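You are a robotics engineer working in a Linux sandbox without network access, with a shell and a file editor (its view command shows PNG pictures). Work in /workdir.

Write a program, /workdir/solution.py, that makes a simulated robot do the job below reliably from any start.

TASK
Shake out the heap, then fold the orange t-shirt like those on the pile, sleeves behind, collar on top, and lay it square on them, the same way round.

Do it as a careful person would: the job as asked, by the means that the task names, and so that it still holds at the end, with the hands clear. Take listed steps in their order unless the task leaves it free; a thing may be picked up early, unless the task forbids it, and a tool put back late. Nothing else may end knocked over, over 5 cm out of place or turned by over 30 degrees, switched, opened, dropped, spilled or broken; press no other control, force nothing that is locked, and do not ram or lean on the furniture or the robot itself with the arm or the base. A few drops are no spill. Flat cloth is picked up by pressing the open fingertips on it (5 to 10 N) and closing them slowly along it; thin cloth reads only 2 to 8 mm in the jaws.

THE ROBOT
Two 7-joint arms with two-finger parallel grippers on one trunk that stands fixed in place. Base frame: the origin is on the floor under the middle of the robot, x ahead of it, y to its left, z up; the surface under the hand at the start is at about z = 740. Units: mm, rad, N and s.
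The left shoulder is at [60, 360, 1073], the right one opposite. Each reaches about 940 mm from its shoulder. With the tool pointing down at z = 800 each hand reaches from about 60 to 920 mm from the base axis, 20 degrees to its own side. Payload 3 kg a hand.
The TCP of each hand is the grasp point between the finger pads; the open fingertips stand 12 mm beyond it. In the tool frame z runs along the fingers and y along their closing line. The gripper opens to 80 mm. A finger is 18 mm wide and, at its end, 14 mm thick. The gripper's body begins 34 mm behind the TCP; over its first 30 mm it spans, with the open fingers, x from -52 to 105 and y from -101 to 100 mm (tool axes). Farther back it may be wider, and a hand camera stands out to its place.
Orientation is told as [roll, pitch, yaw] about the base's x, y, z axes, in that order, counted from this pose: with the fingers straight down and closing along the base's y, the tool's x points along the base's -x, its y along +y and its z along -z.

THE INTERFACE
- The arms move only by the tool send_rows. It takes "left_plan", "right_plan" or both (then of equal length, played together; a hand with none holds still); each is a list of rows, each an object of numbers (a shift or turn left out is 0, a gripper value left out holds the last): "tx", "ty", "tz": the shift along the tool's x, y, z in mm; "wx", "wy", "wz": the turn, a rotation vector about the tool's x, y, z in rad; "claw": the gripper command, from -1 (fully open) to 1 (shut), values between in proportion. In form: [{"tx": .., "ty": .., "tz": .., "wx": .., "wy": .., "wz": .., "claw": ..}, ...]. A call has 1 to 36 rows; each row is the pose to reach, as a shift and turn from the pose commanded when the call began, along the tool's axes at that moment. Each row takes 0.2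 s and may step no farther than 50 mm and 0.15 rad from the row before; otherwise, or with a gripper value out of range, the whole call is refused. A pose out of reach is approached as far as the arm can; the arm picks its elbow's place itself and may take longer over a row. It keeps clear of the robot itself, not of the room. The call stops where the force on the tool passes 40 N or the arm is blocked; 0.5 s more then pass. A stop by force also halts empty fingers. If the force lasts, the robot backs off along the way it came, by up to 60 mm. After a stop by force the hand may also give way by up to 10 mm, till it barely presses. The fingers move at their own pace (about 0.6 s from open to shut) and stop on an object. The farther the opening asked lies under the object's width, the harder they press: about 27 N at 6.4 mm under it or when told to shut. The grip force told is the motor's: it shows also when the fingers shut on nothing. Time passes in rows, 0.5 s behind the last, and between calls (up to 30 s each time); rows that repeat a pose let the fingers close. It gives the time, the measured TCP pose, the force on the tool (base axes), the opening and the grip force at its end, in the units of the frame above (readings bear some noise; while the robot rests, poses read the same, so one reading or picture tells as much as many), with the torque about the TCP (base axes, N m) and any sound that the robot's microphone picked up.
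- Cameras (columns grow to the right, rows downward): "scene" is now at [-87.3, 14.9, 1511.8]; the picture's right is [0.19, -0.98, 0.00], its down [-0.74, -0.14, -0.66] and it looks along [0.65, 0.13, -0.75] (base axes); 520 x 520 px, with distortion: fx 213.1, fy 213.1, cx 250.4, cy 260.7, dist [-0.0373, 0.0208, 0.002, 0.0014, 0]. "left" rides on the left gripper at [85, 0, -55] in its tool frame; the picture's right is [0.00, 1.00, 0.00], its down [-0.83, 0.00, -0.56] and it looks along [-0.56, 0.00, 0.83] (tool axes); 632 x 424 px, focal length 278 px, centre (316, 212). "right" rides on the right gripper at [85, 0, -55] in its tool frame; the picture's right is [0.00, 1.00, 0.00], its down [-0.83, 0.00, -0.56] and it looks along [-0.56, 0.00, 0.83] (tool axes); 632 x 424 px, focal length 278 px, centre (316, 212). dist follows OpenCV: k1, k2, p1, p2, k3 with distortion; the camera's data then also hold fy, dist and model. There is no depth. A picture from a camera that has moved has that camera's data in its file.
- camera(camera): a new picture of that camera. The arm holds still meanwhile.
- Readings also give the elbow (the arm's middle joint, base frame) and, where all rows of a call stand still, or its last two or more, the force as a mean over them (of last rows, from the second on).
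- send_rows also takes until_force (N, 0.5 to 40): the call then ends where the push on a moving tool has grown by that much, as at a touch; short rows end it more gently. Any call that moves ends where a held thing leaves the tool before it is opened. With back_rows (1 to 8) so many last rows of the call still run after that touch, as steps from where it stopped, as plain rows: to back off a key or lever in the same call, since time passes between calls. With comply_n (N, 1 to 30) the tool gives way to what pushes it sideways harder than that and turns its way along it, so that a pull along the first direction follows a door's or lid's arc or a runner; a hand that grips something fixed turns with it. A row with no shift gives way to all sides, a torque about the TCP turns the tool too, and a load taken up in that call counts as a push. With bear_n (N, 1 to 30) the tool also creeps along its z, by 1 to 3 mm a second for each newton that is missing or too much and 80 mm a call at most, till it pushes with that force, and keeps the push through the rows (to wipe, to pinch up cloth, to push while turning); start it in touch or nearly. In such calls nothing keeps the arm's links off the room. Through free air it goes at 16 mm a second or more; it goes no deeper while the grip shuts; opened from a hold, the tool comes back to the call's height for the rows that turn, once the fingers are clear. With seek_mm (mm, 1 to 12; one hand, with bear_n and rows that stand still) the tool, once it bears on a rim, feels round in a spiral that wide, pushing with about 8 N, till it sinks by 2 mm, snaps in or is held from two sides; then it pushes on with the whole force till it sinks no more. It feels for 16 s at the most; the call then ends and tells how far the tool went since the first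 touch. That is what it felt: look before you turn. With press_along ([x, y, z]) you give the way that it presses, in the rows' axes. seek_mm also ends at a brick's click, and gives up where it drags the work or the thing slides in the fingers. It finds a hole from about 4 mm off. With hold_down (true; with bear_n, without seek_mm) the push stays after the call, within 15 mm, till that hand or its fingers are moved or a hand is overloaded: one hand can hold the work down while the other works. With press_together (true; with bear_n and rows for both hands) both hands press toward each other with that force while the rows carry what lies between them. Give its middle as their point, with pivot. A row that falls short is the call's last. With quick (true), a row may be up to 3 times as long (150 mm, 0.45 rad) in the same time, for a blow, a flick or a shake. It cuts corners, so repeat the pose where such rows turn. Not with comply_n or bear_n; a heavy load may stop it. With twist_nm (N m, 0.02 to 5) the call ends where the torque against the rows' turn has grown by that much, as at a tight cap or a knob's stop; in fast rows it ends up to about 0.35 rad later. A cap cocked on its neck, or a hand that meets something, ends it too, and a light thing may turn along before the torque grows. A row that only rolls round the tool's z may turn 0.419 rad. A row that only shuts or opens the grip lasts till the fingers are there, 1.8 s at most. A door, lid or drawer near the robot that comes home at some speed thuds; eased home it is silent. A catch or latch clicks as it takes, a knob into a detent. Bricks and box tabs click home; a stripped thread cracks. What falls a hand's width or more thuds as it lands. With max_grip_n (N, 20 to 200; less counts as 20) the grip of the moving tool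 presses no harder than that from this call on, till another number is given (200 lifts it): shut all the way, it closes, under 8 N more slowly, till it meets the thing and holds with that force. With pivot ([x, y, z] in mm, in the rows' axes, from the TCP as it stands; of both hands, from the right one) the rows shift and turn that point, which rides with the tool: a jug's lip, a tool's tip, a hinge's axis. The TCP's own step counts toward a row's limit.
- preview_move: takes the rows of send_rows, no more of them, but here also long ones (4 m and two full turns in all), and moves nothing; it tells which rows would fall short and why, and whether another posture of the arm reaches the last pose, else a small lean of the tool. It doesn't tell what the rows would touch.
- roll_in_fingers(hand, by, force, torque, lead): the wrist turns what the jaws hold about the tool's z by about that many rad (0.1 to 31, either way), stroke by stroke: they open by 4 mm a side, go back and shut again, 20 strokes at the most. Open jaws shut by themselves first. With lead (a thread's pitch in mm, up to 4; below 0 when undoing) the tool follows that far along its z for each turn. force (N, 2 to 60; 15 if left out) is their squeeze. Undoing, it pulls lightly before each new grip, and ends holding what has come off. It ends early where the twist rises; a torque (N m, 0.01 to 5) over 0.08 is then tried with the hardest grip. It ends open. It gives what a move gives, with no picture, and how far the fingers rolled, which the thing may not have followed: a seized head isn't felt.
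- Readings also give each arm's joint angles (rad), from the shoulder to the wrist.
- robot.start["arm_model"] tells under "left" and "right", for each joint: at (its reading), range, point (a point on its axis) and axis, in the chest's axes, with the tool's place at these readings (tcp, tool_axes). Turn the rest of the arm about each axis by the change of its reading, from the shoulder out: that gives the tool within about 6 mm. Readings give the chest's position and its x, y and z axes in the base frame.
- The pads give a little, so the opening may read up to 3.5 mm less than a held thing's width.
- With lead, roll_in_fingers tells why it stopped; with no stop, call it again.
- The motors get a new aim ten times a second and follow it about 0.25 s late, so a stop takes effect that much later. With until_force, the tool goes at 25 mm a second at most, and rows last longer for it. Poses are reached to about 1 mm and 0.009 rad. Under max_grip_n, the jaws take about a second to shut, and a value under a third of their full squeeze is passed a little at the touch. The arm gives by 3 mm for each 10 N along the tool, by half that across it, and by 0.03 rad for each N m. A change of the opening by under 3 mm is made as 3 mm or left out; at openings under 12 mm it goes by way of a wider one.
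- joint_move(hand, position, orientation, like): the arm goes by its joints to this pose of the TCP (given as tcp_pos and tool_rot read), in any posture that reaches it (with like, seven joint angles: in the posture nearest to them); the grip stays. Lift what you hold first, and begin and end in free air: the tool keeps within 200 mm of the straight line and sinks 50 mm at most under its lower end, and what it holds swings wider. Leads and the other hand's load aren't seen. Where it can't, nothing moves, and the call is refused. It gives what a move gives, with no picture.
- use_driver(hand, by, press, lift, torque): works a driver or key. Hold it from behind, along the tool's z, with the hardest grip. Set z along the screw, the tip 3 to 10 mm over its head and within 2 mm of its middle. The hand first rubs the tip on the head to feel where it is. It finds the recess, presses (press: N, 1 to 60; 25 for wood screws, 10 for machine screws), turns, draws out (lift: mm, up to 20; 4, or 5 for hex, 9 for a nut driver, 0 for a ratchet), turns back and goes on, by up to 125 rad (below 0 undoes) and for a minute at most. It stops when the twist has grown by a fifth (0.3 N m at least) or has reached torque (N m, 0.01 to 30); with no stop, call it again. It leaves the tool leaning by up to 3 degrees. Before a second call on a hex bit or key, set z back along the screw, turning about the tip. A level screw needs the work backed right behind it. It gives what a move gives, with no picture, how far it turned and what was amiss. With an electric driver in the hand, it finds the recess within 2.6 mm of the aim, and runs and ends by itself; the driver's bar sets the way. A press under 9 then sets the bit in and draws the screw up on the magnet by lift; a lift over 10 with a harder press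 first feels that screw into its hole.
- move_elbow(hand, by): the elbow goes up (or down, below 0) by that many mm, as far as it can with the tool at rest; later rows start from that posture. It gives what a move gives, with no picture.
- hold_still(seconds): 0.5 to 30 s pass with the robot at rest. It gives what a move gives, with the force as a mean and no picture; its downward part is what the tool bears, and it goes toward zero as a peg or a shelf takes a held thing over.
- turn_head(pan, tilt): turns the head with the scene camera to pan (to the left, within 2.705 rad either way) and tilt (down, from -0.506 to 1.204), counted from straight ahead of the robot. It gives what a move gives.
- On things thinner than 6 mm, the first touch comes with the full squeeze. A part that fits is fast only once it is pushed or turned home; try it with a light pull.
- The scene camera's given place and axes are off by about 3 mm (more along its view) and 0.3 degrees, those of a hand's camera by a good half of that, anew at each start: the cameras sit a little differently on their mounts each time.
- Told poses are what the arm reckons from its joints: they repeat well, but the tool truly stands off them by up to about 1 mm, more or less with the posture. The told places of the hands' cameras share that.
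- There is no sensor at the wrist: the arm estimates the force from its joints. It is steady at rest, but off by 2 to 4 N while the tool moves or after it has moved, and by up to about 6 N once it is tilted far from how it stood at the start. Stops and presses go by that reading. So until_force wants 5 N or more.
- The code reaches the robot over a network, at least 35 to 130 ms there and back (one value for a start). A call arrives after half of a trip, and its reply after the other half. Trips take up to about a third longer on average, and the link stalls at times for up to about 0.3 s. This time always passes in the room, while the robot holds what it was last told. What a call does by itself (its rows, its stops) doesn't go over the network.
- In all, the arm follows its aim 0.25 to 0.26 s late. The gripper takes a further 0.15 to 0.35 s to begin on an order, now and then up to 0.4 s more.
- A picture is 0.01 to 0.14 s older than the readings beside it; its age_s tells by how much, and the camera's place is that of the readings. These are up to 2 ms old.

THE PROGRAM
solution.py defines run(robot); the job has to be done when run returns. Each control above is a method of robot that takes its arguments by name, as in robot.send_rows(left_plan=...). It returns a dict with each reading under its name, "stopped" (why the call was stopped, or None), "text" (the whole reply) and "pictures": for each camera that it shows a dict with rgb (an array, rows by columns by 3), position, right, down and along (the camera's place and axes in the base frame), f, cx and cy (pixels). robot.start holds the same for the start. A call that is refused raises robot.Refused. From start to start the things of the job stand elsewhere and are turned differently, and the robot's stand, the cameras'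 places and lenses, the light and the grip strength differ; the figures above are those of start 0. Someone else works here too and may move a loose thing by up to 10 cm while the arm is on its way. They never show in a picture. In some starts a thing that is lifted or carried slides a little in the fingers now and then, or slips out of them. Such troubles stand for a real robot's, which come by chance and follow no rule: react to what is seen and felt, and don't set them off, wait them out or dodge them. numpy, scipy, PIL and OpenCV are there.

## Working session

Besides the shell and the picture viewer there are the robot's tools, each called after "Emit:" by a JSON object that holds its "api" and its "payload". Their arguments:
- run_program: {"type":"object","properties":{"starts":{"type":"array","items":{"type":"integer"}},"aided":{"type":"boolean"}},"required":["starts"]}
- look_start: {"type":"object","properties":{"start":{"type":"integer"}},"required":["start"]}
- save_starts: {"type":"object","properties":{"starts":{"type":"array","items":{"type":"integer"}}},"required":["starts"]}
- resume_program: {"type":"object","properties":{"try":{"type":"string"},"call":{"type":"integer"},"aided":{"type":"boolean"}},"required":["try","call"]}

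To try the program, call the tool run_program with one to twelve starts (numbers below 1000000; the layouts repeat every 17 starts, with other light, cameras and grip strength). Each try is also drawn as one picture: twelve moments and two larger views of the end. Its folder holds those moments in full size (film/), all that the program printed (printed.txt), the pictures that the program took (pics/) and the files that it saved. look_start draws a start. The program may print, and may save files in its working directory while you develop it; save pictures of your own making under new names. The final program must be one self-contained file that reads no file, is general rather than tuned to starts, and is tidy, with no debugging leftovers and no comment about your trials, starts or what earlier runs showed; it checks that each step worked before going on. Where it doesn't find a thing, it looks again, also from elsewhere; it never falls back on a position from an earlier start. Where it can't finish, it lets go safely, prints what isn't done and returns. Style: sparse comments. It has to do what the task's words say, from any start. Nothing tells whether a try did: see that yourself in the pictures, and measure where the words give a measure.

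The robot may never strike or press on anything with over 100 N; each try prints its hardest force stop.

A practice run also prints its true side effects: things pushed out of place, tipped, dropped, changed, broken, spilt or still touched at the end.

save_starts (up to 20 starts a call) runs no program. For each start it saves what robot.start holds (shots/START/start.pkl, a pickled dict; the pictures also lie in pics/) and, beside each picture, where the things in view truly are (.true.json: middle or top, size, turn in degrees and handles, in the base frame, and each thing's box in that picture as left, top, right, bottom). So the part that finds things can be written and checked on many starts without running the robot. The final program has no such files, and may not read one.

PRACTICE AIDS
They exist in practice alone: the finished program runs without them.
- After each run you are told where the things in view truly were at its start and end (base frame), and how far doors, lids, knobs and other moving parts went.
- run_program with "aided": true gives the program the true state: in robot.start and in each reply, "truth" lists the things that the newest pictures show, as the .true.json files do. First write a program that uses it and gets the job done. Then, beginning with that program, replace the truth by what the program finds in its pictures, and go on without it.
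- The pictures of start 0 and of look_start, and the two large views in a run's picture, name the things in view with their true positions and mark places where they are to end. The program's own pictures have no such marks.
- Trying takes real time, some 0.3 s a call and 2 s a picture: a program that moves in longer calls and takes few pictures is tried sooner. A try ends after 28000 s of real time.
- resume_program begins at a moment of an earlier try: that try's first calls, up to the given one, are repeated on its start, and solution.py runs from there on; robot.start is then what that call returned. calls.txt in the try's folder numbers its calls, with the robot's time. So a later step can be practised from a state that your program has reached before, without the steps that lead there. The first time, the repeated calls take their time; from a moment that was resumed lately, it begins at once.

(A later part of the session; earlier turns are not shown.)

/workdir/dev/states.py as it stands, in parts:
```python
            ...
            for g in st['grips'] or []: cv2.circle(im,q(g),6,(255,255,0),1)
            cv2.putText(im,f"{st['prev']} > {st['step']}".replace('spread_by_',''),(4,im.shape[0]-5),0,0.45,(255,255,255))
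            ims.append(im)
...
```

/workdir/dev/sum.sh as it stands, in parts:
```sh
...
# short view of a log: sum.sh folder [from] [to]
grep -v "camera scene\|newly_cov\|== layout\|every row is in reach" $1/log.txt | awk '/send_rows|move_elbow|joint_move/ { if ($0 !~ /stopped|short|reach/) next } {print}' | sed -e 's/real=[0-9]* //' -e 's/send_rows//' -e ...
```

```bash
cd /workdir; ls runs | tail -40; ls dev; cat dev/pk.py dev/fin.py dev/x5.py dev/v.py; nproc
```

```text
037_start0
038_start62
039_start62
040_start62
041_start170
041_start172
041_start173
041_start174
041_start175
041_start176
041_start178
041_start179
041_start181
041_start183
041_start185
041_start186
042_start171
042_start172
042_start174
042_start176
042_start177
042_start178
042_start180
042_start182
042_start183
042_start184
042_start185
042_start186
043_start204
043_start205
043_start206
043_start207
043_start208
043_start209
043_start211
043_start213
043_start214
043_start217
043_start218
043_start220
after.py
base.py
cap.py
carry.sh
crop.py
dbg.py
e1.py
e10.py
e11.py
e12.py
e13.py
e14.py
e15.py
e16.py
e2.py
e3.py
e4.py
e5.py
e6.py
e7.py
e8.py
e9.py
elb.py
fin.py
folds.sh
lays.py
mont.py
o1.py
o2.py
o3.py
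o4.py
o5.py
off.py
one.py
pk.py
side.py
states.py
strip.py
sum.sh
t1.py
t2.py
t3.py
t4.py
tv.py
v.py
x1.py
x2.py
x3.py
x4.py
x5.py
x_stereo.py
# strip, face-down package, face-up package, final: for each run
import sys,glob,re,numpy as np,cv2
sys.path.insert(0,'/workdir/dev')
from tv import load,sheet
from base import project
import fin
def crop(f,x,y,a,z,s=0.95,hu=150,hv=140):
    p=load(f)
    U,V=np.meshgrid(np.arange(hu,-hu,-1/s),np.arange(hv,-hv,-1/s),indexing='ij')
    W=np.stack([x+U*np.cos(a)-V*np.sin(a),y+U*np.sin(a)+V*np.cos(a),np.full_like(U,z)],-1)
    uv=project(p,W).astype(np.float32)
    im=cv2.remap(p['rgb'],uv[...,0],uv[...,1],cv2.INTER_CUBIC)
    im=np.ascontiguousarray(np.clip(im*(150/np.percentile(im,75)),0,255).astype(np.uint8))
    q=lambda u,v:(int((hv-v)*s),int((hu-u)*s))
    cv2.rectangle(im,q(114.5,94.5),q(-114.5,-94.5),(0,255,0),1)
    cv2.putText(im,f.split('/')[-3][4:]+' '+f.split('/')[-1][:3],(4,12),0,0.4,(255,255,255))
    return im
ims=[]
for run in sys.argv[3:]:
    fs=sorted(glob.glob(run+'/pics/*left.png'))[1:]; n=0; row=[]; pile=None; pressed=False
    for l in open(run+'/log.txt'):
        l=l.replace('np.float64','')
        if ' camera left' in l[:20]: n+=1
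        v=[float(x) for x in re.findall(r'-?\d+\.?\d*',l)]
        if l.startswith('== folded'): row.append(crop(fs[n-1],v[0],v[1],v[2],758))
        if l.startswith('== measure_pile') and v: pile=v
        if l.startswith('>> press'): pressed=True
        if ' camera left' in l[:20] and pressed:
            x,y,a=fin.P[int(run.rstrip('/').split('start')[-1])%17]
            row.append(crop(fs[n-1],x,y,np.radians(a),798)); ims+=row[-3:]; row=[]; pressed=False
    if row: ims+=(row+[row[0]*0]*3)[:3]
sheet(ims,int(sys.argv[2]),sys.argv[1])
# fin.py out runs... : last picture of the pile from above in the pile's frame, with the pile's true outline
import sys,re,glob,numpy as np,cv2
sys.path.insert(0,'/workdir/dev')
from tv import load,sheet
from base import project
P={0:(547,414,-23),1:(546,477,-18),2:(716,283,0),3:(644,292,-21),4:(784,360,13),5:(581,595,19),6:(665,428,-1),7:(452,345,16),8:(733,329,14),9:(807,462,5),10:(712,342,15),11:(614,395,11),12:(615,331,-6),13:(561,269,18),14:(669,507,0),15:(804,327,-17),16:(649,344,-32)}
def pic(f,lay,z=795,s=1.15,h=170):
    x,y,a=P[lay%17]; a=np.radians(a); p=load(f)
    U,V=np.meshgrid(np.arange(h,-h,-1/s),np.arange(h*.85,-h*.85,-1/s),indexing='ij')
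    W=np.stack([x+U*np.cos(a)-V*np.sin(a),y+U*np.sin(a)+V*np.cos(a),np.full_like(U,z)],-1)
    uv=project(p,W).astype(np.float32)
    im=cv2.remap(p['rgb'],uv[...,0],uv[...,1],cv2.INTER_CUBIC)
    im=np.ascontiguousarray(np.clip(im*(150/np.percentile(im,75)),0,255).astype(np.uint8))
    q=lambda u,v:(int((h*.85-v)*s),int((h-u)*s))
    cv2.rectangle(im,q(114.5,94.5),q(-114.5,-94.5),(0,255,0),1)
    cv2.putText(im,f.split('/')[-3]+' '+f.split('/')[-1][:3],(4,12),0,0.4,(255,255,255))
    return im
if __name__=='__main__':
    ims=[]
    for r in sys.argv[3:]:
        r,_,k=r.partition(':')
        lay=int(r.rstrip('/').split('start')[-1]); fs=sorted(glob.glob(r+'/pics/*left.png'))
        for i in (k or '-1').split(','): ims.append(pic(fs[int(i)],lay))
    sheet(ims,int(sys.argv[2]),sys.argv[1])

LIMIT[0] = 100
def setup(robot, pile):
    job = Job(robot); room = job.room
    room.free[:] = True; room.edge, room.wall = 344.0, 600.0; job.arms.wall = 600.0
    room.set_pile(pile)
    return job
def tr(job, frame, what):
    job.arms.picture("right")
    t = _truth(job.arms)
    if t: t = t[0]; log('== local', what, [_r(frame.local(np.array(c[:2]))) + [round(c[2])] for c in t['own_corners'] + [t['neck']]], t['top_z'])
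def scoop(job, f, u, edge, outside, opening, roll, frac, force, top=TABLE):
    arms = job.arms
    p = pose(f.at(u, edge + outside - opening / 2), top + 22, f.angle, roll=roll)
    arms.go({"left": [placed(p, z=top + 200), placed(p, z=top + 60)]}, opening)
    arms.go({"left": [placed(p, z=top + 26)]}, until_force=force + 2)
    arms.bear(["left"], force, opening, 4)
    here = arms.pose("left"); d = np.r_[-frac * (opening / 2 - 3) * rotation(here)[:, 1], 0, 0, 0]
    shares = np.linspace(0, 1, 7)[1:]
    arms.play({"left": [here + s * d for s in shares]}, opening * (1 - shares), bear_n=force, max_grip_n=60)
    arms.bear(["left"], force, 0)
    return arms.pose("left")
PILE = Pile(Frame(np.array([614., 396.]), 0.2), 186, 227, 782, -37)
SHIRT = Frame(np.array([669., 38.]), 0.104)
def main(robot):
    job = setup(robot, PILE); arms = job.arms; T = PILE.frame; u = 5
    c = scoop(job, SHIRT, u, 90, 10, 40, -0.33, 1.0, 13)
    job.carry({"left": [pose(c[:2] + (0, 10), TABLE + 90, SHIRT.angle, roll=-0.25)]})
    tr(job, SHIRT, 'lifted')
    job.carry({"left": [pose(T.at(u, -160), 865, T.angle, roll=-0.1), pose(T.at(u, -30), 865, T.angle), pose(T.at(u, 52), 850, T.angle, roll=0.5)]}, step=20)
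    arms.set_opening(["left"], 45)
    arms.go({"left": [placed(arms.pose("left"), z=930), pose(T.at(u, -30), 950, T.angle)]})
    job.look(T.origin, 400, 800); tr(job, T, 'released')
    yaw = T.angle + QUARTER
    for uu in (35, -15):
        arms.go({"left": [pose(T.at(uu, -150), 900, yaw), pose(T.at(uu, -150), 785, yaw)]}, 22)
        arms.go({"left": [pose(T.at(uu, -106), 785, yaw), pose(T.at(uu, -106), 798, yaw), pose(T.at(uu, -92), 798, yaw), pose(T.at(uu, -140), 800, yaw)]}, step=12)
    arms.go({"left": [pose(T.at(uu, -150), 900, yaw)]})
    job.look(T.origin, 400, 800); tr(job, T, 'tucked')
    job.room.pile = PILE
    job.press()
    job.look(T.origin, 400, 800); tr(job, T, 'pressed')
2
```

```bash
cd /workdir; python3 dev/pk.py v/out.png 6 runs/043_start204 runs/043_start205 runs/043_start206 runs/043_start207 runs/043_start208 runs/043_start211 runs/043_start213 runs/043_start214 runs/043_start217 runs/043_start218 runs/043_start220; ls start0/pics; cat shots/100/pics/000_scene.true.json | head -150
```

```text
000_left.json
000_left.png
000_right.json
000_right.png
000_scene.json
000_scene.png
{"time_s": 0.0, "things": [{"name": "orange t-shirt", "centre": [709.0, 128.0, 772.0], "corners": [[815.0, 103.0, 742.0], [621.0, 212.0, 743.0], [601.0, 159.0, 744.0], [778.0, 21.0, 748.0]], "top_z": 851.0, "own_corners": [[632.0, 108.0, 741.0], [702.0, 130.0, 741.0], [776.0, 40.0, 741.0], [641.0, 193.0, 741.0]], "lies_open": 0.2, "neck": [796.0, 121.0, 745.0], "box": [255, 259, 302, 297]}, {"name": "honey jar", "centre": [561.0, -295.0, 777.0], "size": [42.0, 42.0, 74.0], "yaw": 0.0, "tilt": 0, "foot_top_z": [740.0, 814.0], "box": [370, 314, 389, 334]}, {"name": "jam jar", "centre": [561.0, -371.0, 777.0], "size": [42.0, 42.0, 74.0], "yaw": 0.0, "tilt": 0, "foot_top_z":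 [740.0, 814.0], "box": [391, 318, 412, 339]}, {"name": "folded orange t-shirt", "centre": [804.0, 327.0, 771.0], "size": [189.0, 229.0, 21.0], "yaw": -107.0, "tilt": 0, "foot_top_z": [761.0, 782.0], "box": [218, 243, 266, 275]}, {"name": "folded orange t-shirt", "centre": [799.0, 320.0, 750.0], "size": [189.0, 229.0, 21.0], "yaw": -109.0, "tilt": 0, "foot_top_z": [738.0, 762.0], "box": [218, 257, 267, 280]}, {"name": "pillar candle", "centre": [561.0, -447.0, 781.0], "size": [43.0, 43.0, 82.0], "yaw": 0.0, "tilt": 0, "foot_top_z": [740.0, 822.0], "box": [413, 323, 436, 344]}]}
```

View /workdir/v/out.png

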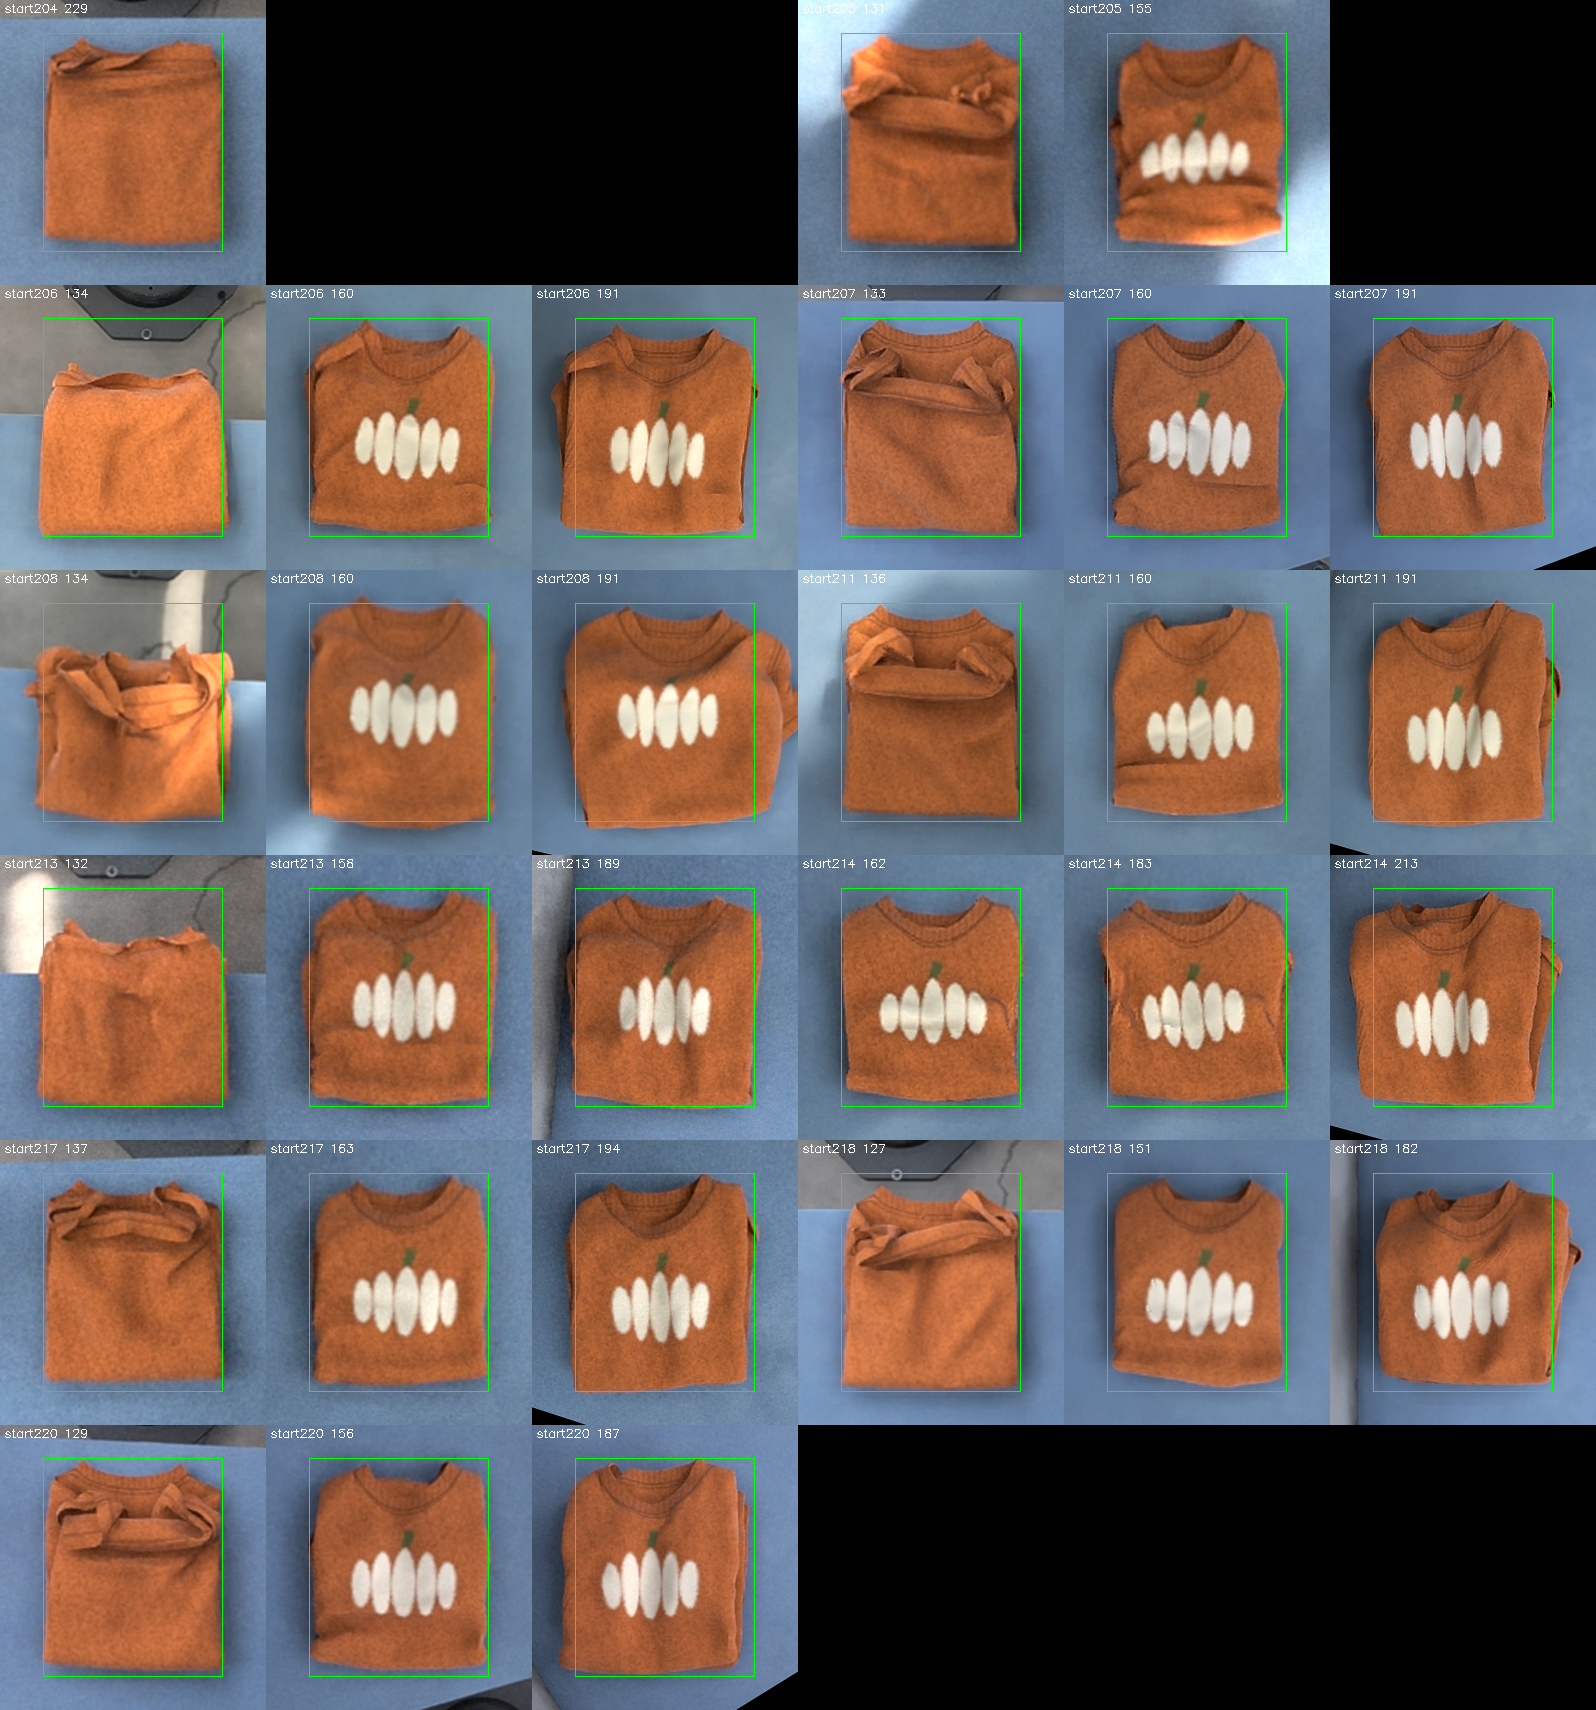

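View /workdir/start0/pics/000_scene.png

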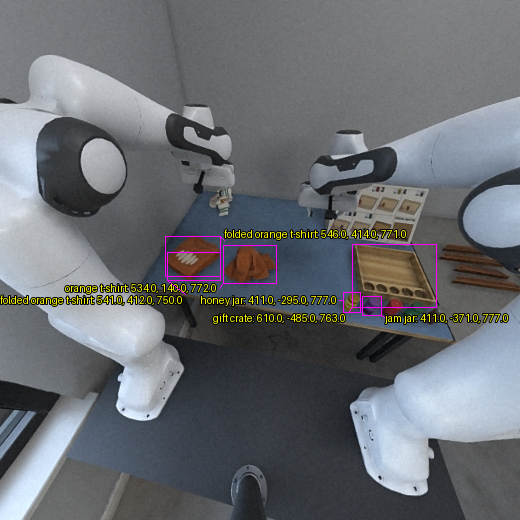

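```bash
cd /workdir; for r in runs/043_start2*; do echo "=== $r"; grep -m1 "== layout" $r/log.txt | cut -c1-150; awk '/>> draw/{p=1} />> press/{p=0} />> let_go/{p=0} p' $r/log.txt | grep -v preview | grep -E "max_grip|bear_n|stop|force|PRINT" | sed 's/r:\[.*q-\?[0-9.]* //; s/real=[0-9]*//' | cut -c1-230; grep "== on_pile" $r/log.txt | cut -c1-330; done
```

```text
=== runs/043_start204
== layout (([793, 0], 0.0), 'edge', 346.0, 'wall', 590.0)
=== runs/043_start205
== layout (([727, 80], 0.0), 'edge', 252.0, 'wall', 636.0)
=== runs/043_start206
== layout (([811, -35], 0.0), 'edge', 444.0, 'wall', 540.0)
136 send_rows {'until_force': 15} t=243.7  l:[706, 48, 765] y-0.02 p0.01 w41.8 g0 Fz-0 Ey270 q0.2 
137 send_rows {'bear_n': 13} t=244.9  l:[706, 47, 763] y-0.02 p0.01 w41.8 g0 Fz14 Ey267 q0.2 
138 send_rows {'bear_n': 13, 'max_grip_n': 60} t=247.5  l:[706, 25, 760] y-0.02 p0.00 w7.2 g19 Fz9 Ey259 q0.2 
139 send_rows {'bear_n': 13} t=248.7  l:[707, 25, 759] y-0.02 p0.00 w7.2 g20 Fz12 Ey258 q0.2 
== on_pile ('offset, overhang', [13, 25], 'pile', [[717, 287, 771], [715, 274, 750]], 'true', [[[86, 103, 785], [84, -71, 786], [15, -65, 793], [16, 49, 792], [101, -3, 783], [-8, 8, 794], 824.0]])
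=== runs/043_start207
== layout (([818, -45], 0.0), 'edge', 346.0, 'wall', 532.0)
136 send_rows {'until_force': 15} t=234.3  l:[545, 64, 766] y-0.30 p-0.00 w42.0 g0 Fz0 Ey274 q0.2 
137 send_rows {'bear_n': 13} t=235.5  l:[545, 63, 762] y-0.30 p-0.00 w42.0 g0 Fz12 Ey270 q0.2 
138 send_rows {'bear_n': 13, 'max_grip_n': 60} t=236.6  l:[544, 59, 762] y-0.30 p0.00 w29.7 g1 Fz1 Ey269 q0.2 stopped in row 3 (left hand): the force on the tool passed its limit at 40 N (the readings are from after the stop); the
139 send_rows {'bear_n': 13} t=239.2  l:[545, 56, 761] y-0.31 p-0.01 w9.0 g30 Fz15 Ey268 q0.2 
== on_pile ('offset, overhang', [12, 13], 'pile', [[644, 292, 771], [639, 288, 750]], 'true', [[[70, 62, 785], [72, -78, 786], [32, -67, 797], [-9, 67, 794], [105, 6, 783], [-11, 8, 794], 818.0]])
=== runs/043_start208
== layout (([835, 25], 0.0), 'edge', 498.0, 'wall', 586.0)
136 send_rows {'until_force': 15} t=250.2  l:[736, 48, 766] y0.21 p-0.00 w41.9 g0 Fz2 Ey275 q0.2 
137 send_rows {'bear_n': 13} t=251.4  l:[737, 47, 762] y0.21 p-0.00 w42.2 g1 Fz10 Ey273 q0.2 
138 send_rows {'bear_n': 13, 'max_grip_n': 60} t=254.0  l:[742, 26, 758] y0.21 p-0.01 w7.8 g19 Fz10 Ey264 q0.2 
139 send_rows {'bear_n': 13} t=255.1  l:[742, 26, 758] y0.20 p-0.01 w7.8 g19 Fz13 Ey264 q0.2 
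== on_pile ('offset, overhang', [1, 70], 'pile', [[784, 360, 771], [786, 358, 750]], 'true', [[[51, 88, 786], [36, -104, 750], [22, -173, 749], [37, 54, 789], [107, -11, 783], [-8, -14, 786], 815.0]])
=== runs/043_start209
== layout (([763, 145], 0.0), 'edge', 396.0, 'wall', 784.0)
=== runs/043_start211
== layout (([722, -80], 0.0), 'edge', 256.0, 'wall', 542.0)
137 send_rows {'until_force': 15} t=237.6  l:[513, 115, 766] y0.16 p0.00 w41.8 g0 Fz-0 Ey289 q0.3 
138 send_rows {'bear_n': 13} t=238.7  l:[514, 114, 763] y0.16 p-0.00 w41.8 g1 Fz16 Ey284 q0.3 
139 send_rows {'bear_n': 13, 'max_grip_n': 60} t=239.7  l:[514, 112, 762] y0.16 p0.00 w34.0 g0 Fz2 Ey286 q0.3 stopped in row 3 (left hand): the force on the tool passed its limit at 40 N (the readings are from after the stop); the
140 send_rows {'bear_n': 13} t=242.2  l:[516, 109, 761] y0.16 p-0.01 w7.3 g27 Fz15 Ey286 q0.3 
== on_pile ('offset, overhang', [12, 15], 'pile', [[452, 345, 771], [454, 341, 750]], 'true', [[[78, 58, 783], [73, -75, 786], [5, -72, 796], [31, 78, 799], [106, 7, 783], [-10, 1, 793], 816.0]])
=== runs/043_start213
== layout (([835, 45], 0.0), 'edge', 498.0, 'wall', 584.0)
136 send_rows {'until_force': 15} t=262.4  l:[737, 65, 766] y0.10 p-0.00 w42.0 g0 Fz0 Ey268 q0.1 
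137 send_rows {'bear_n': 13} t=263.7  l:[737, 63, 762] y0.10 p-0.00 w42.2 g0 Fz11 Ey264 q0.1 
138 send_rows {'bear_n': 13, 'max_grip_n': 60} t=266.3  l:[740, 41, 757] y0.10 p0.00 w6.5 g26 Fz10 Ey257 q0.1 
139 send_rows {'bear_n': 13} t=267.5  l:[741, 40, 757] y0.10 p0.00 w6.5 g27 Fz12 Ey257 q0.1 
== on_pile ('offset, overhang', [3, 12], 'pile', [[807, 465, 771], [809, 456, 750]], 'true', [[[67, 74, 784], [68, -67, 785], [21, -62, 795], [33, 43, 792], [104, -12, 783], [-13, -3, 793], 819.0]])
=== runs/043_start214
== layout (([833, -20], 0.0), 'edge', 396.0, 'wall', 538.0)
139 send_rows {'until_force': 15} t=243.1  l:[737, 45, 766] y0.13 p-0.00 w42.0 g0 Fz1 Ey253 q0.1 
140 send_rows {'bear_n': 13} t=244.3  l:[737, 44, 762] y0.13 p-0.00 w42.0 g0 Fz14 Ey250 q0.1 
141 send_rows {'bear_n': 13, 'max_grip_n': 60} t=245.4  l:[738, 41, 760] y0.13 p0.00 w26.5 g0 Fz2 Ey248 q0.1 stopped in row 3 (left hand): the force on the tool passed its limit at 40 N (the readings are from after the stop); the 
142 send_rows {'bear_n': 13} t=251.3  l:[740, 36, 758] y0.13 p0.00 w7.2 g15 Fz13 Ey247 q0.1 
PRINT trying again: not all layers are in the fingers
158 send_rows {'until_force': 15} t=271.7  l:[734, 52, 766] y0.11 p-0.15 w48.0 g0 Fz1 Ey255 q0.1 
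159 send_rows {'bear_n': 13} t=272.9  l:[735, 51, 764] y0.12 p-0.15 w47.8 g0 Fz11 Ey252 q0.1 
160 send_rows {'bear_n': 13, 'max_grip_n': 60} t=275.4  l:[740, 26, 760] y0.12 p-0.15 w7.8 g15 Fz9 Ey242 q0.1 
161 send_rows {'bear_n': 13} t=276.6  l:[740, 26, 759] y0.12 p-0.15 w7.8 g16 Fz11 Ey241 q0.1 
== on_pile ('offset, overhang', [15, 25], 'pile', [[712, 342, 771], [714, 340, 750]], 'true', [[[79, 94, 784], [78, -68, 787], [16, -71, 797], [34, 107, 802], [100, 17, 783], [-10, 11, 794], 823.0]])
=== runs/043_start217
== layout (([771, -55], 0.1), 'edge', 344.0, 'wall', 536.0)
140 send_rows {'until_force': 15} t=248.9  l:[639, 44, 766] y0.13 p-0.00 w41.9 g0 Fz0 Ey268 q0.2 
141 send_rows {'bear_n': 13} t=250.1  l:[640, 44, 763] y0.14 p0.01 w42.2 g1 Fz14 Ey265 q0.2 
142 send_rows {'bear_n': 13, 'max_grip_n': 60} t=252.7  l:[644, 23, 761] y0.13 p0.00 w8.8 g20 Fz12 Ey257 q0.2 
143 send_rows {'bear_n': 13} t=253.9  l:[644, 22, 761] y0.13 p0.00 w9.0 g20 Fz12 Ey256 q0.2 
== on_pile ('offset, overhang', [11, 12], 'pile', [[561, 269, 771], [563, 265, 750]], 'true', [[[78, 74, 786], [89, -66, 791], [19, -50, 793], [14, 79, 793], [103, 7, 783], [-7, 9, 793], 820.0]])
=== runs/043_start218
== layout (([781, 90], 0.0), 'edge', 394.0, 'wall', 636.0)
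131 send_rows {'until_force': 15} t=241.9  l:[651, 251, 766] y0.04 p0.00 w41.9 g0 Fz2 Ey332 q0.1 
132 send_rows {'bear_n': 13} t=243.1  l:[651, 250, 763] y0.04 p-0.00 w41.9 g1 Fz12 Ey330 q0.1 
133 send_rows {'bear_n': 13, 'max_grip_n': 60} t=245.7  l:[652, 229, 760] y0.04 p-0.01 w6.8 g14 Fz10 Ey323 q0.1 
134 send_rows {'bear_n': 13} t=246.8  l:[652, 229, 759] y0.04 p-0.01 w6.8 g14 Fz12 Ey323 q0.1 
== on_pile ('offset, overhang', [2, 35], 'pile', [[669, 508, 771], [668, 498, 750]], 'true', [[[54, 27, 783], [58, -98, 787], [21, -98, 797], [10, 50, 796], [99, -1, 784], [-3, -13, 795], 823.0]])
=== runs/043_start220
== layout (([791, -30], 0.0), 'edge', 344.0, 'wall', 538.0)
135 send_rows {'until_force': 15} t=242.8  l:[521, 139, 766] y-0.28 p0.00 w42.1 g0 Fz3 Ey303 q0.2 
136 send_rows {'bear_n': 13} t=243.9  l:[521, 138, 762] y-0.28 p0.00 w41.3 g0 Fz13 Ey300 q0.2 
137 send_rows {'bear_n': 13, 'max_grip_n': 60} t=246.5  l:[516, 118, 761] y-0.29 p0.00 w8.6 g21 Fz9 Ey294 q0.3 
138 send_rows {'bear_n': 13} t=247.7  l:[516, 118, 761] y-0.29 p-0.00 w8.6 g21 Fz13 Ey294 q0.3 
== on_pile ('offset, overhang', [17, 18], 'pile', [[650, 344, 771], [642, 342, 750]], 'true', [[[82, 73, 785], [84, -50, 784], [8, -58, 794], [0, 72, 797], [113, 9, 783], [-4, 16, 794], 815.0]])
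```

```bash
cd /workdir; cat dev/x3.py; cat dev/x4.py; grep -l "def main" runs/0[23]*/solution.py | head -40 | tr '\n' ' '
```

```text
# transfer experiments on a resumed state
LIMIT[0] = 150
def setup(robot, pile):
    job = Job(robot); room = job.room
    room.free[:] = True; room.edge, room.wall = 344.0, 600.0; job.arms.wall = 600.0
    room.set_pile(pile)
    job.scene = job.arms.picture("scene")
    return job
def P(point, z, yaw, roll=0.0):
    p = pose(point, z, yaw); p[5] = roll; return p
def side_cam(job, x, y, z=930):
    job.arms.go({"right": [pose((x, y), z, QUARTER, -0.75)]})
def snap(job, scene=False):
    job.arms.picture("right")
    if scene: job.arms.picture("scene")
def pinch_fold(job, frame, depth=18, opening=40, force=11, grip=60):
    arms = job.arms
    g = job.room.grips("left", frame.at(-depth), frame.angle - QUARTER, 0.0, frame.axes[0], opening, TOUCH + 4, 0.3)[0]
    job.last_held = []
    grips = {"left": g}
    arms.go(approach({"left": g.pose}, TABLE + 100), opening)
    arms.go({"left": [placed(g.pose, z=g.pose[2] + 35)]}, step=25)
    arms.go({"left": [placed(g.pose, z=g.pose[2] + 5)]}, until_force=force + 2)
    arms.bear(grips, force, opening)
    shares = np.linspace(0, 1, 7)[1:]
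    arms.play({"left": [placed(arms.pose("left"), arms.pose("left")[:2] + s * g.shift) for s in shares]}, opening * (1 - shares), bear_n=force, max_grip_n=grip)
    arms.bear(grips, force, 0)
    return g.pose[3]
def finish(job):
    job.arms.go({"right": [REST["right"]]})
    try: log('== result', job.offset_on_pile())
    except Setback as why: log('== result', why)
PILE62 = Pile(Frame(np.array([611., 397.]), 0.2), 186, 227, 785, -37)
FR62 = Frame(np.array([603., -9.]), -0.04)
def flip2(job, frame, to, lane=63, snaps=True):
    arms = job.arms
    options = {h: job.room.grips(h, frame.at(-18, SIDE[h] * lane), frame.angle - SIDE[h] * QUARTER, 0.0, frame.axes[0], 40, TOUCH + 4, 0.01) for h in HANDS}
    grips = {h: o[0] for h, o in options.items()}
    job.rest(); job.scene = arms.picture("scene")
    job.pinch(grips, TABLE + 110, 40, 10)
    def both(f, u, z): return {h: pose(f.at(u, SIDE[h] * lane), TABLE + z, f.angle - SIDE[h] * QUARTER) for h in HANDS}
    job.carry(by_hand([both(frame, -48, 80), both(frame, -95, 160), both(frame, -125, 250)]))
    arms.picture("scene"); arms.picture("left")
    job.carry(by_hand([both(to, 125, 250)]))
    arms.picture("scene")
    job.carry(by_hand([both(to, 118, 208), both(to, 58, 153), both(to, -22, 78), both(to, -69, 26)]), step=30)
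    job.spot = to.origin
    job.release(HANDS, 36)
def faceup(job, near):
    view = job.look(near, 400, TABLE + 25)
    motif = nearest(view.motifs(), near, 120)
    p = motif and folded_shirt(view.picture, motif, TABLE + 30)
    log('== faceup', p and (_fr(p.frame), _r(p[1:])))
    return p

LIMIT[0] = 200
def main(robot):
    job = Job(robot)
    job.survey(); job.spot = np.array([500., -5.])
    try: job.stack(Frame(np.array([603., -9.]), -0.04))
    except Setback as why: print('setback', why); job.let_go()
    job.rest()
runs/031_start37/solution.py runs/034_start62/solution.py runs/035_start62/solution.py runs/036_start62/solution.py runs/037_start0/solution.py runs/038_start62/solution.py runs/039_start62/solution.py 
```

```bash
cd /workdir; cat dev/states.py; for r in 204 205 206 208 209 214 218; do echo "== $r"; grep -E "^>>|PRINT" runs/043_start$r/log.txt | sed 's/>> //; s/spread_by_//' | cut -c1-60 | tr '\n' ';'; echo; done; python3 dev/states.py v/st.png 6 runs/043_start204 runs/043_start205 runs/043_start206
```

```text
# all looks at the loose shirt that a shake-out step was chosen from
import sys,glob,re,json,numpy as np
sys.path.insert(0,'/workdir/dev')
def states(run):
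    fs=sorted(glob.glob(run+'/pics/*left.png'))[1:]; n=0; out=[]; own=None; prev=None; st=None
    for l in open(run+'/log.txt'):
        l=l.replace('np.float64','')
        if ' camera left' in l[:20]:
            n+=1; m=re.search(r'own (\[\[.*?\]\]) neck (\[.*?\]) open (\S+)',l); own=m and (json.loads(m[1]),json.loads(m[2]),float(m[3]))
        if l.startswith('== layout') and st: st['layout']=l
        if l.startswith('== hems'): st=dict(f=fs[n-1],own=own,prev=prev,step=None,grips=None); out.append(st)
        if l.startswith('>>'):
            name=l.split()[1]
            if name not in('shake_out',): prev=name
            if st and not st['step']: st['step']=name
        if l.startswith('== choose') and st and not st['grips']: st['grips']=[json.loads(g) for g in re.findall(r"': \((\[.*?\])",l)]
    return out
if __name__=='__main__':
    from tv import top,sheet; import cv2
    ims=[]; s=0.5
    for run in sys.argv[3:]:
        for st in states(run)[1:]:
            c=np.mean(st['own'][0],0); x1,y1=c[0]+310,c[1]+320
            im=top(st['f'],745,x1-620,x1,y1-640,y1,s,False)
            q=lambda p:(int((y1-p[1])*s),int((x1-p[0])*s))
            for k,p in enumerate(st['own'][0]+[st['own'][1]]): cv2.putText(im,'HHSSN'[k],(q(p)[0]-4,q(p)[1]+4),0,0.45,(0,255,0),1)
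            for g in st['grips'] or []: cv2.circle(im,q(g),6,(255,255,0),1)
            cv2.putText(im,f"{st['prev']} > {st['step']}".replace('spread_by_',''),(4,im.shape[0]-5),0,0.45,(255,255,255))
            ims.append(im)
    sheet(ims,int(sys.argv[2]),sys.argv[1])
== 204
survey;shake_out;tips;hem;shoulders;hem;shoulders;hem;fold_sides;fold_in_half;stack;turn_face_up;PRINT setback: the folded shirt is not of the pile's size;let_go;shake_out;tips;tips;hem;shoulders;hem;turn_over;PRINT dev: time is up;
== 205
survey;shake_out;tips;hem;fold_sides;fold_in_half;stack;turn_face_up;PRINT setback: the front of the folded shirt does not show;let_go;shake_out;tips;tips;hem;shoulders;tips;hem;turn_over;hem;fold_sides;fold_in_half;PRINT dev: time is up;
== 206
survey;shake_out;tips;hem;fold_sides;fold_in_half;stack;turn_face_up;draw;press;PRINT setback: the shirt does not lie square on the pile;let_go;shake_out;fetch_from_pile;trail;tips;hem;tips;tips;hem;shoulders;fold_sides;PRINT setback: a side did not fold straight;let_go;shake_out;tips;PRINT dev: time is up;
== 208
survey;shake_out;tips;hem;fold_sides;fold_in_half;stack;turn_face_up;draw;press;PRINT setback: the shirt does not lie square on the pile;let_go;shake_out;tips;fetch;trail;tips;hem;shoulders;hem;turn_over;tips;tips;hem;PRINT dev: time is up;
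== 209
survey;shake_out;tips;hem;shoulders;tips;hem;fold_sides;PRINT trying again: no cloth in the right hand;let_go;PRINT setback: a side did not fold straight;let_go;shake_out;tips;tips;PRINT trying again: stopped in row 4 (right hand): the force;let_go;tips;tips;tips;hem;shoulders;tips;hem;PRINT dev: time is up;
== 214
survey;shake_out;tips;hem;fold_sides;fold_in_half;stack;turn_face_up;draw;PRINT trying again: not all layers are in the fingers;let_go;draw;press;PRINT setback: the shirt does not lie square on the pile;let_go;shake_out;fetch_from_pile;trail;tips;hem;shoulders;hem;shoulders;tips;hem;shoulders;tips;PRINT dev: time is up;
== 218
survey;shake_out;tips;hem;fold_sides;fold_in_half;stack;turn_face_up;draw;press;PRINT setback: the shirt does not lie square on the pile;let_go;shake_out;fetch_from_pile;trail;tips;tips;tips;hem;shoulders;hem;shoulders;PRINT dev: time is up;
```

View /workdir/v/st.png

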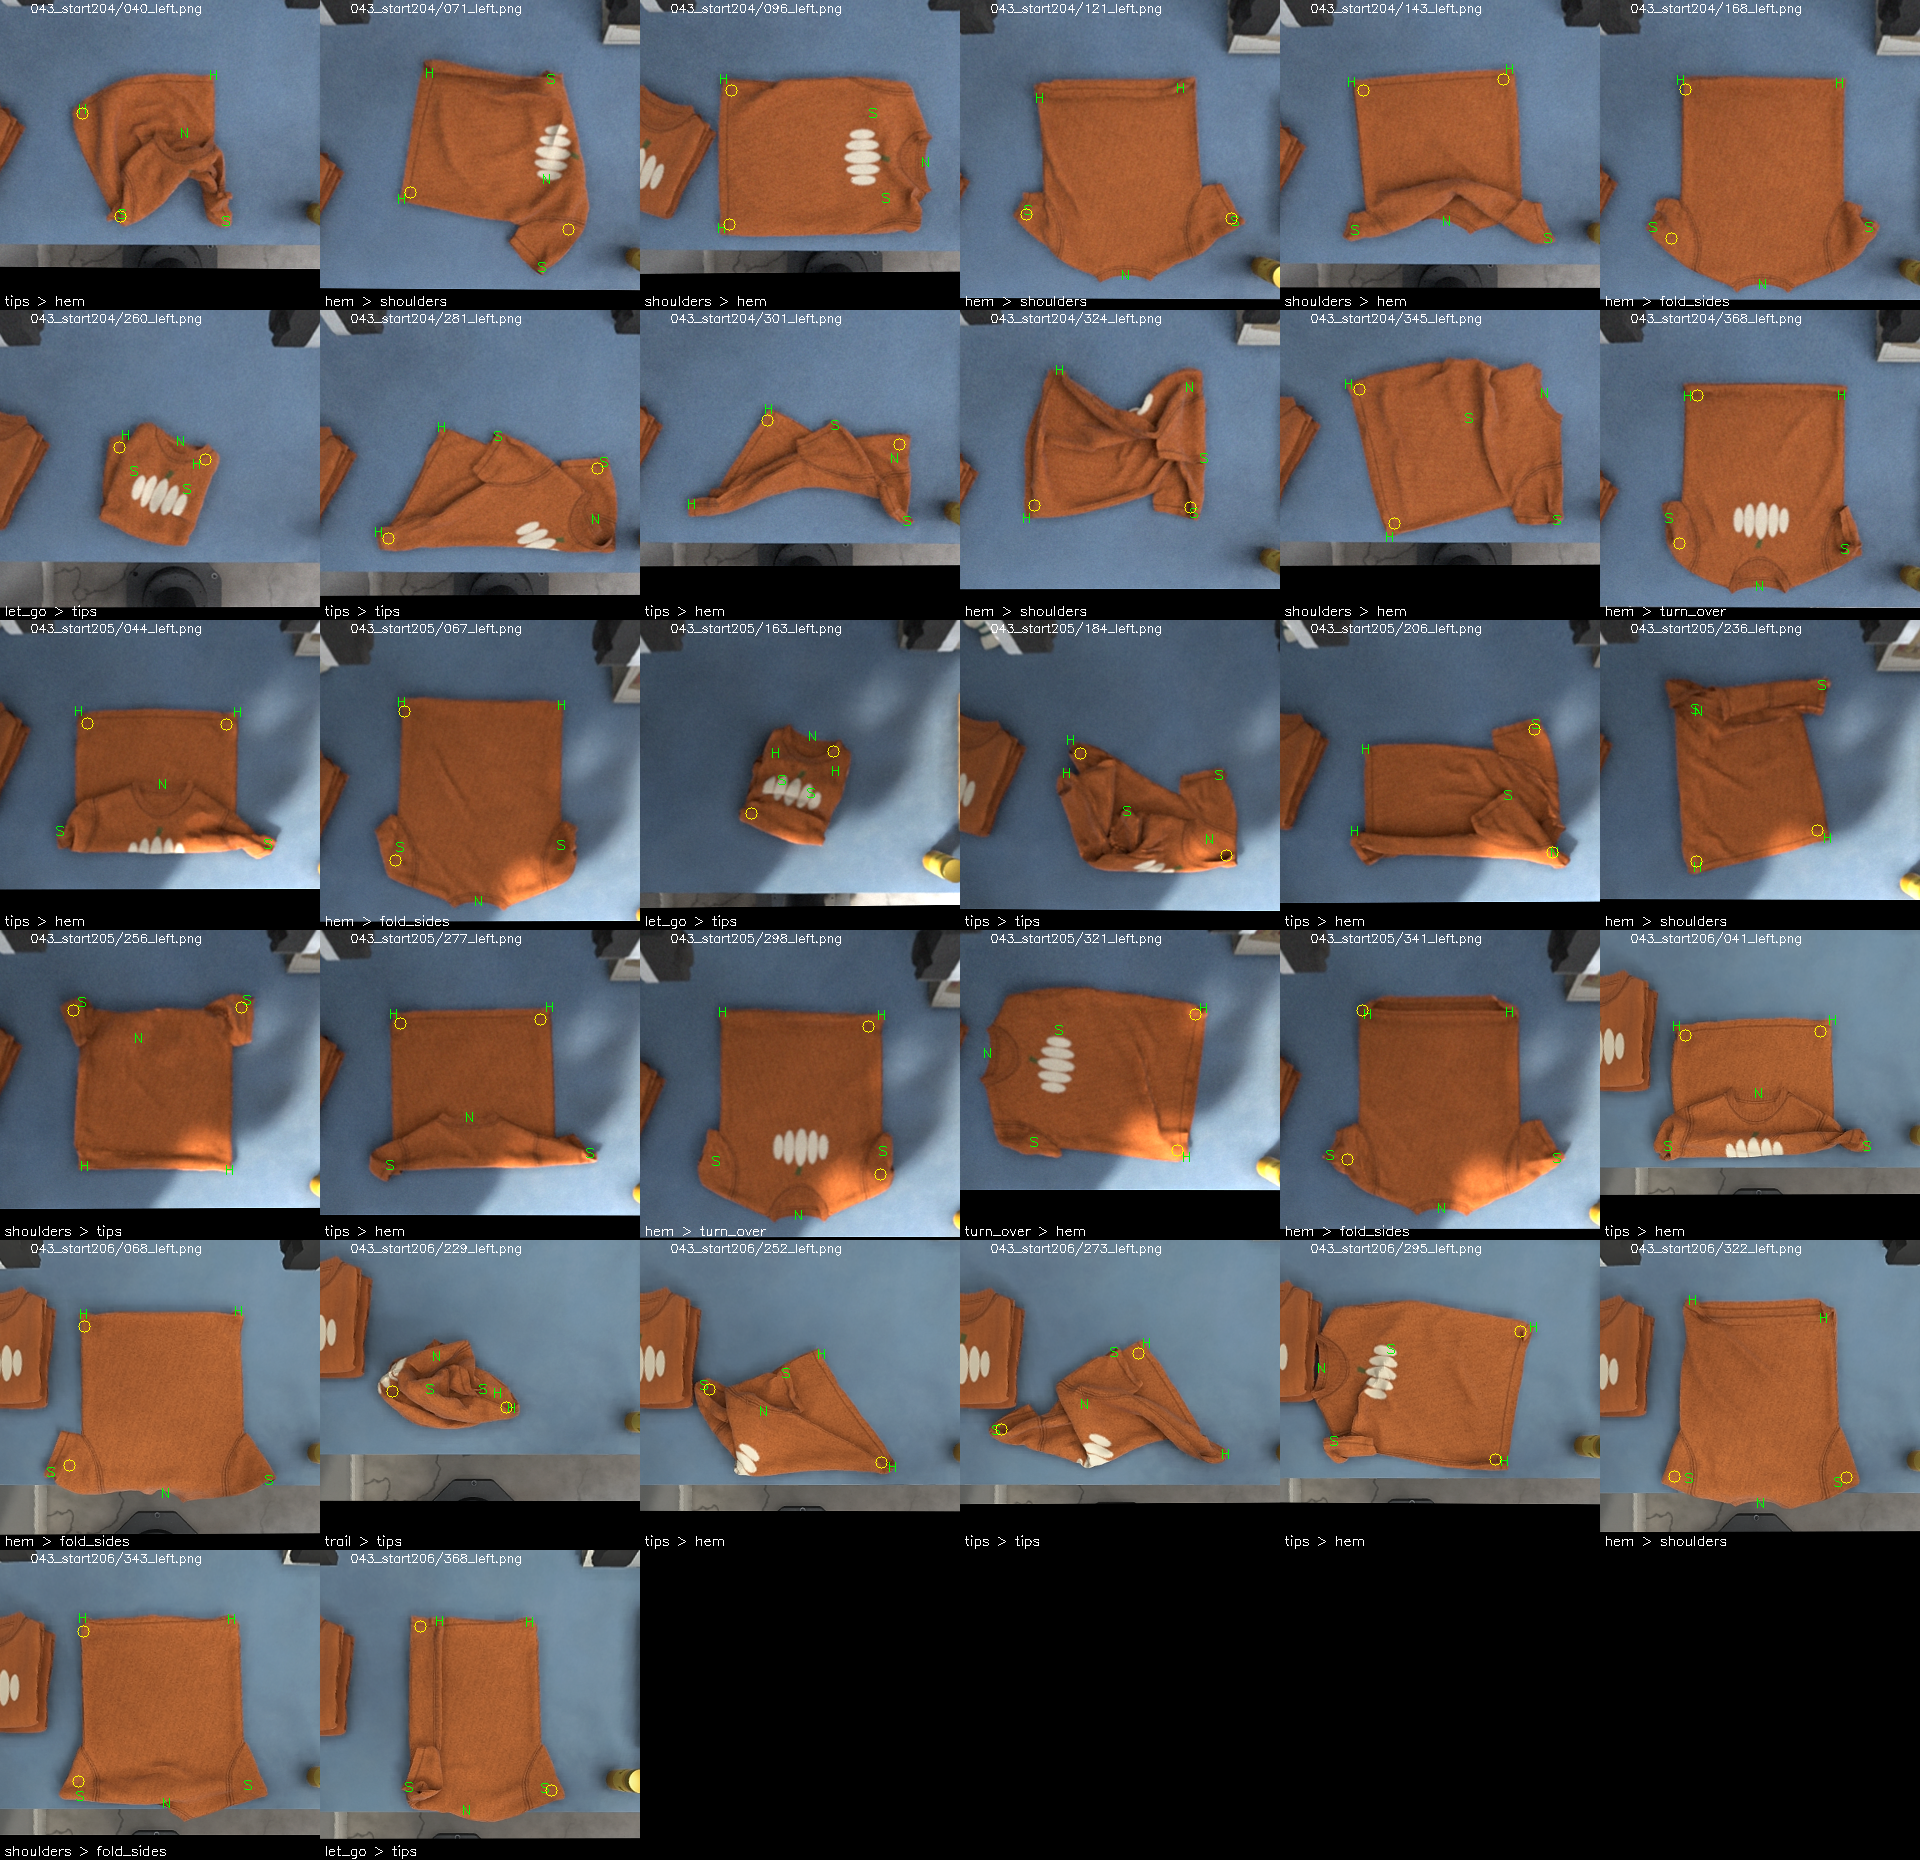

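```bash
cd /workdir; python3 dev/states.py v/st.png 7 runs/043_start208 runs/043_start209 runs/043_start214 runs/043_start218; awk '/>> turn_face_up/{p=1} />> let_go/{if(p)exit} p' runs/043_start204/log.txt | grep -E "^==" | cut -c1-400 | sed 's/np.float64//g'
```

```text
== aligned (([587, 1], (-0.004)), 'ends', [-211, 0], {1: [94, 94, 94, 94, 94, 94, 94, 94, 91, 83, 0, 0, 0, 0, 0, 0, 0, 0, 0, 0], -1: [94, 94, 94, 94, 94, 94, 92, 90, 91, 75, 0, 0, 0, 0, 0, 0, 0, 0, 0, 0]})
== folded (([481, 1], (3.138)), [188, 211])
== choose {'left': ([569, 64], [-1.57, -0.15], 108), 'right': ([569, -62], [1.57, -0.15], 137)}
== newly_covered 0
== landing (([508, 72], (-0.3)), [100, -330])
== motif ([0, 0], 2.754) 1
== measure_pile (([548, 415], -0.388), [185, 224, 786, -37])
== aligned (([395, 103], (2.92)), 'ends', [-222, 0], {1: [88, 95, 97, 100, 101, 103, 106, 111, 113, 96, -23, 0, 0, 0, 0, 0, 0, 0, 0, 0], -1: [92, 94, 95, 100, 102, 104, 105, 105, 100, 62, 44, 0, 0, 0, 0, 0, 0, 0, 0, 0]})
```

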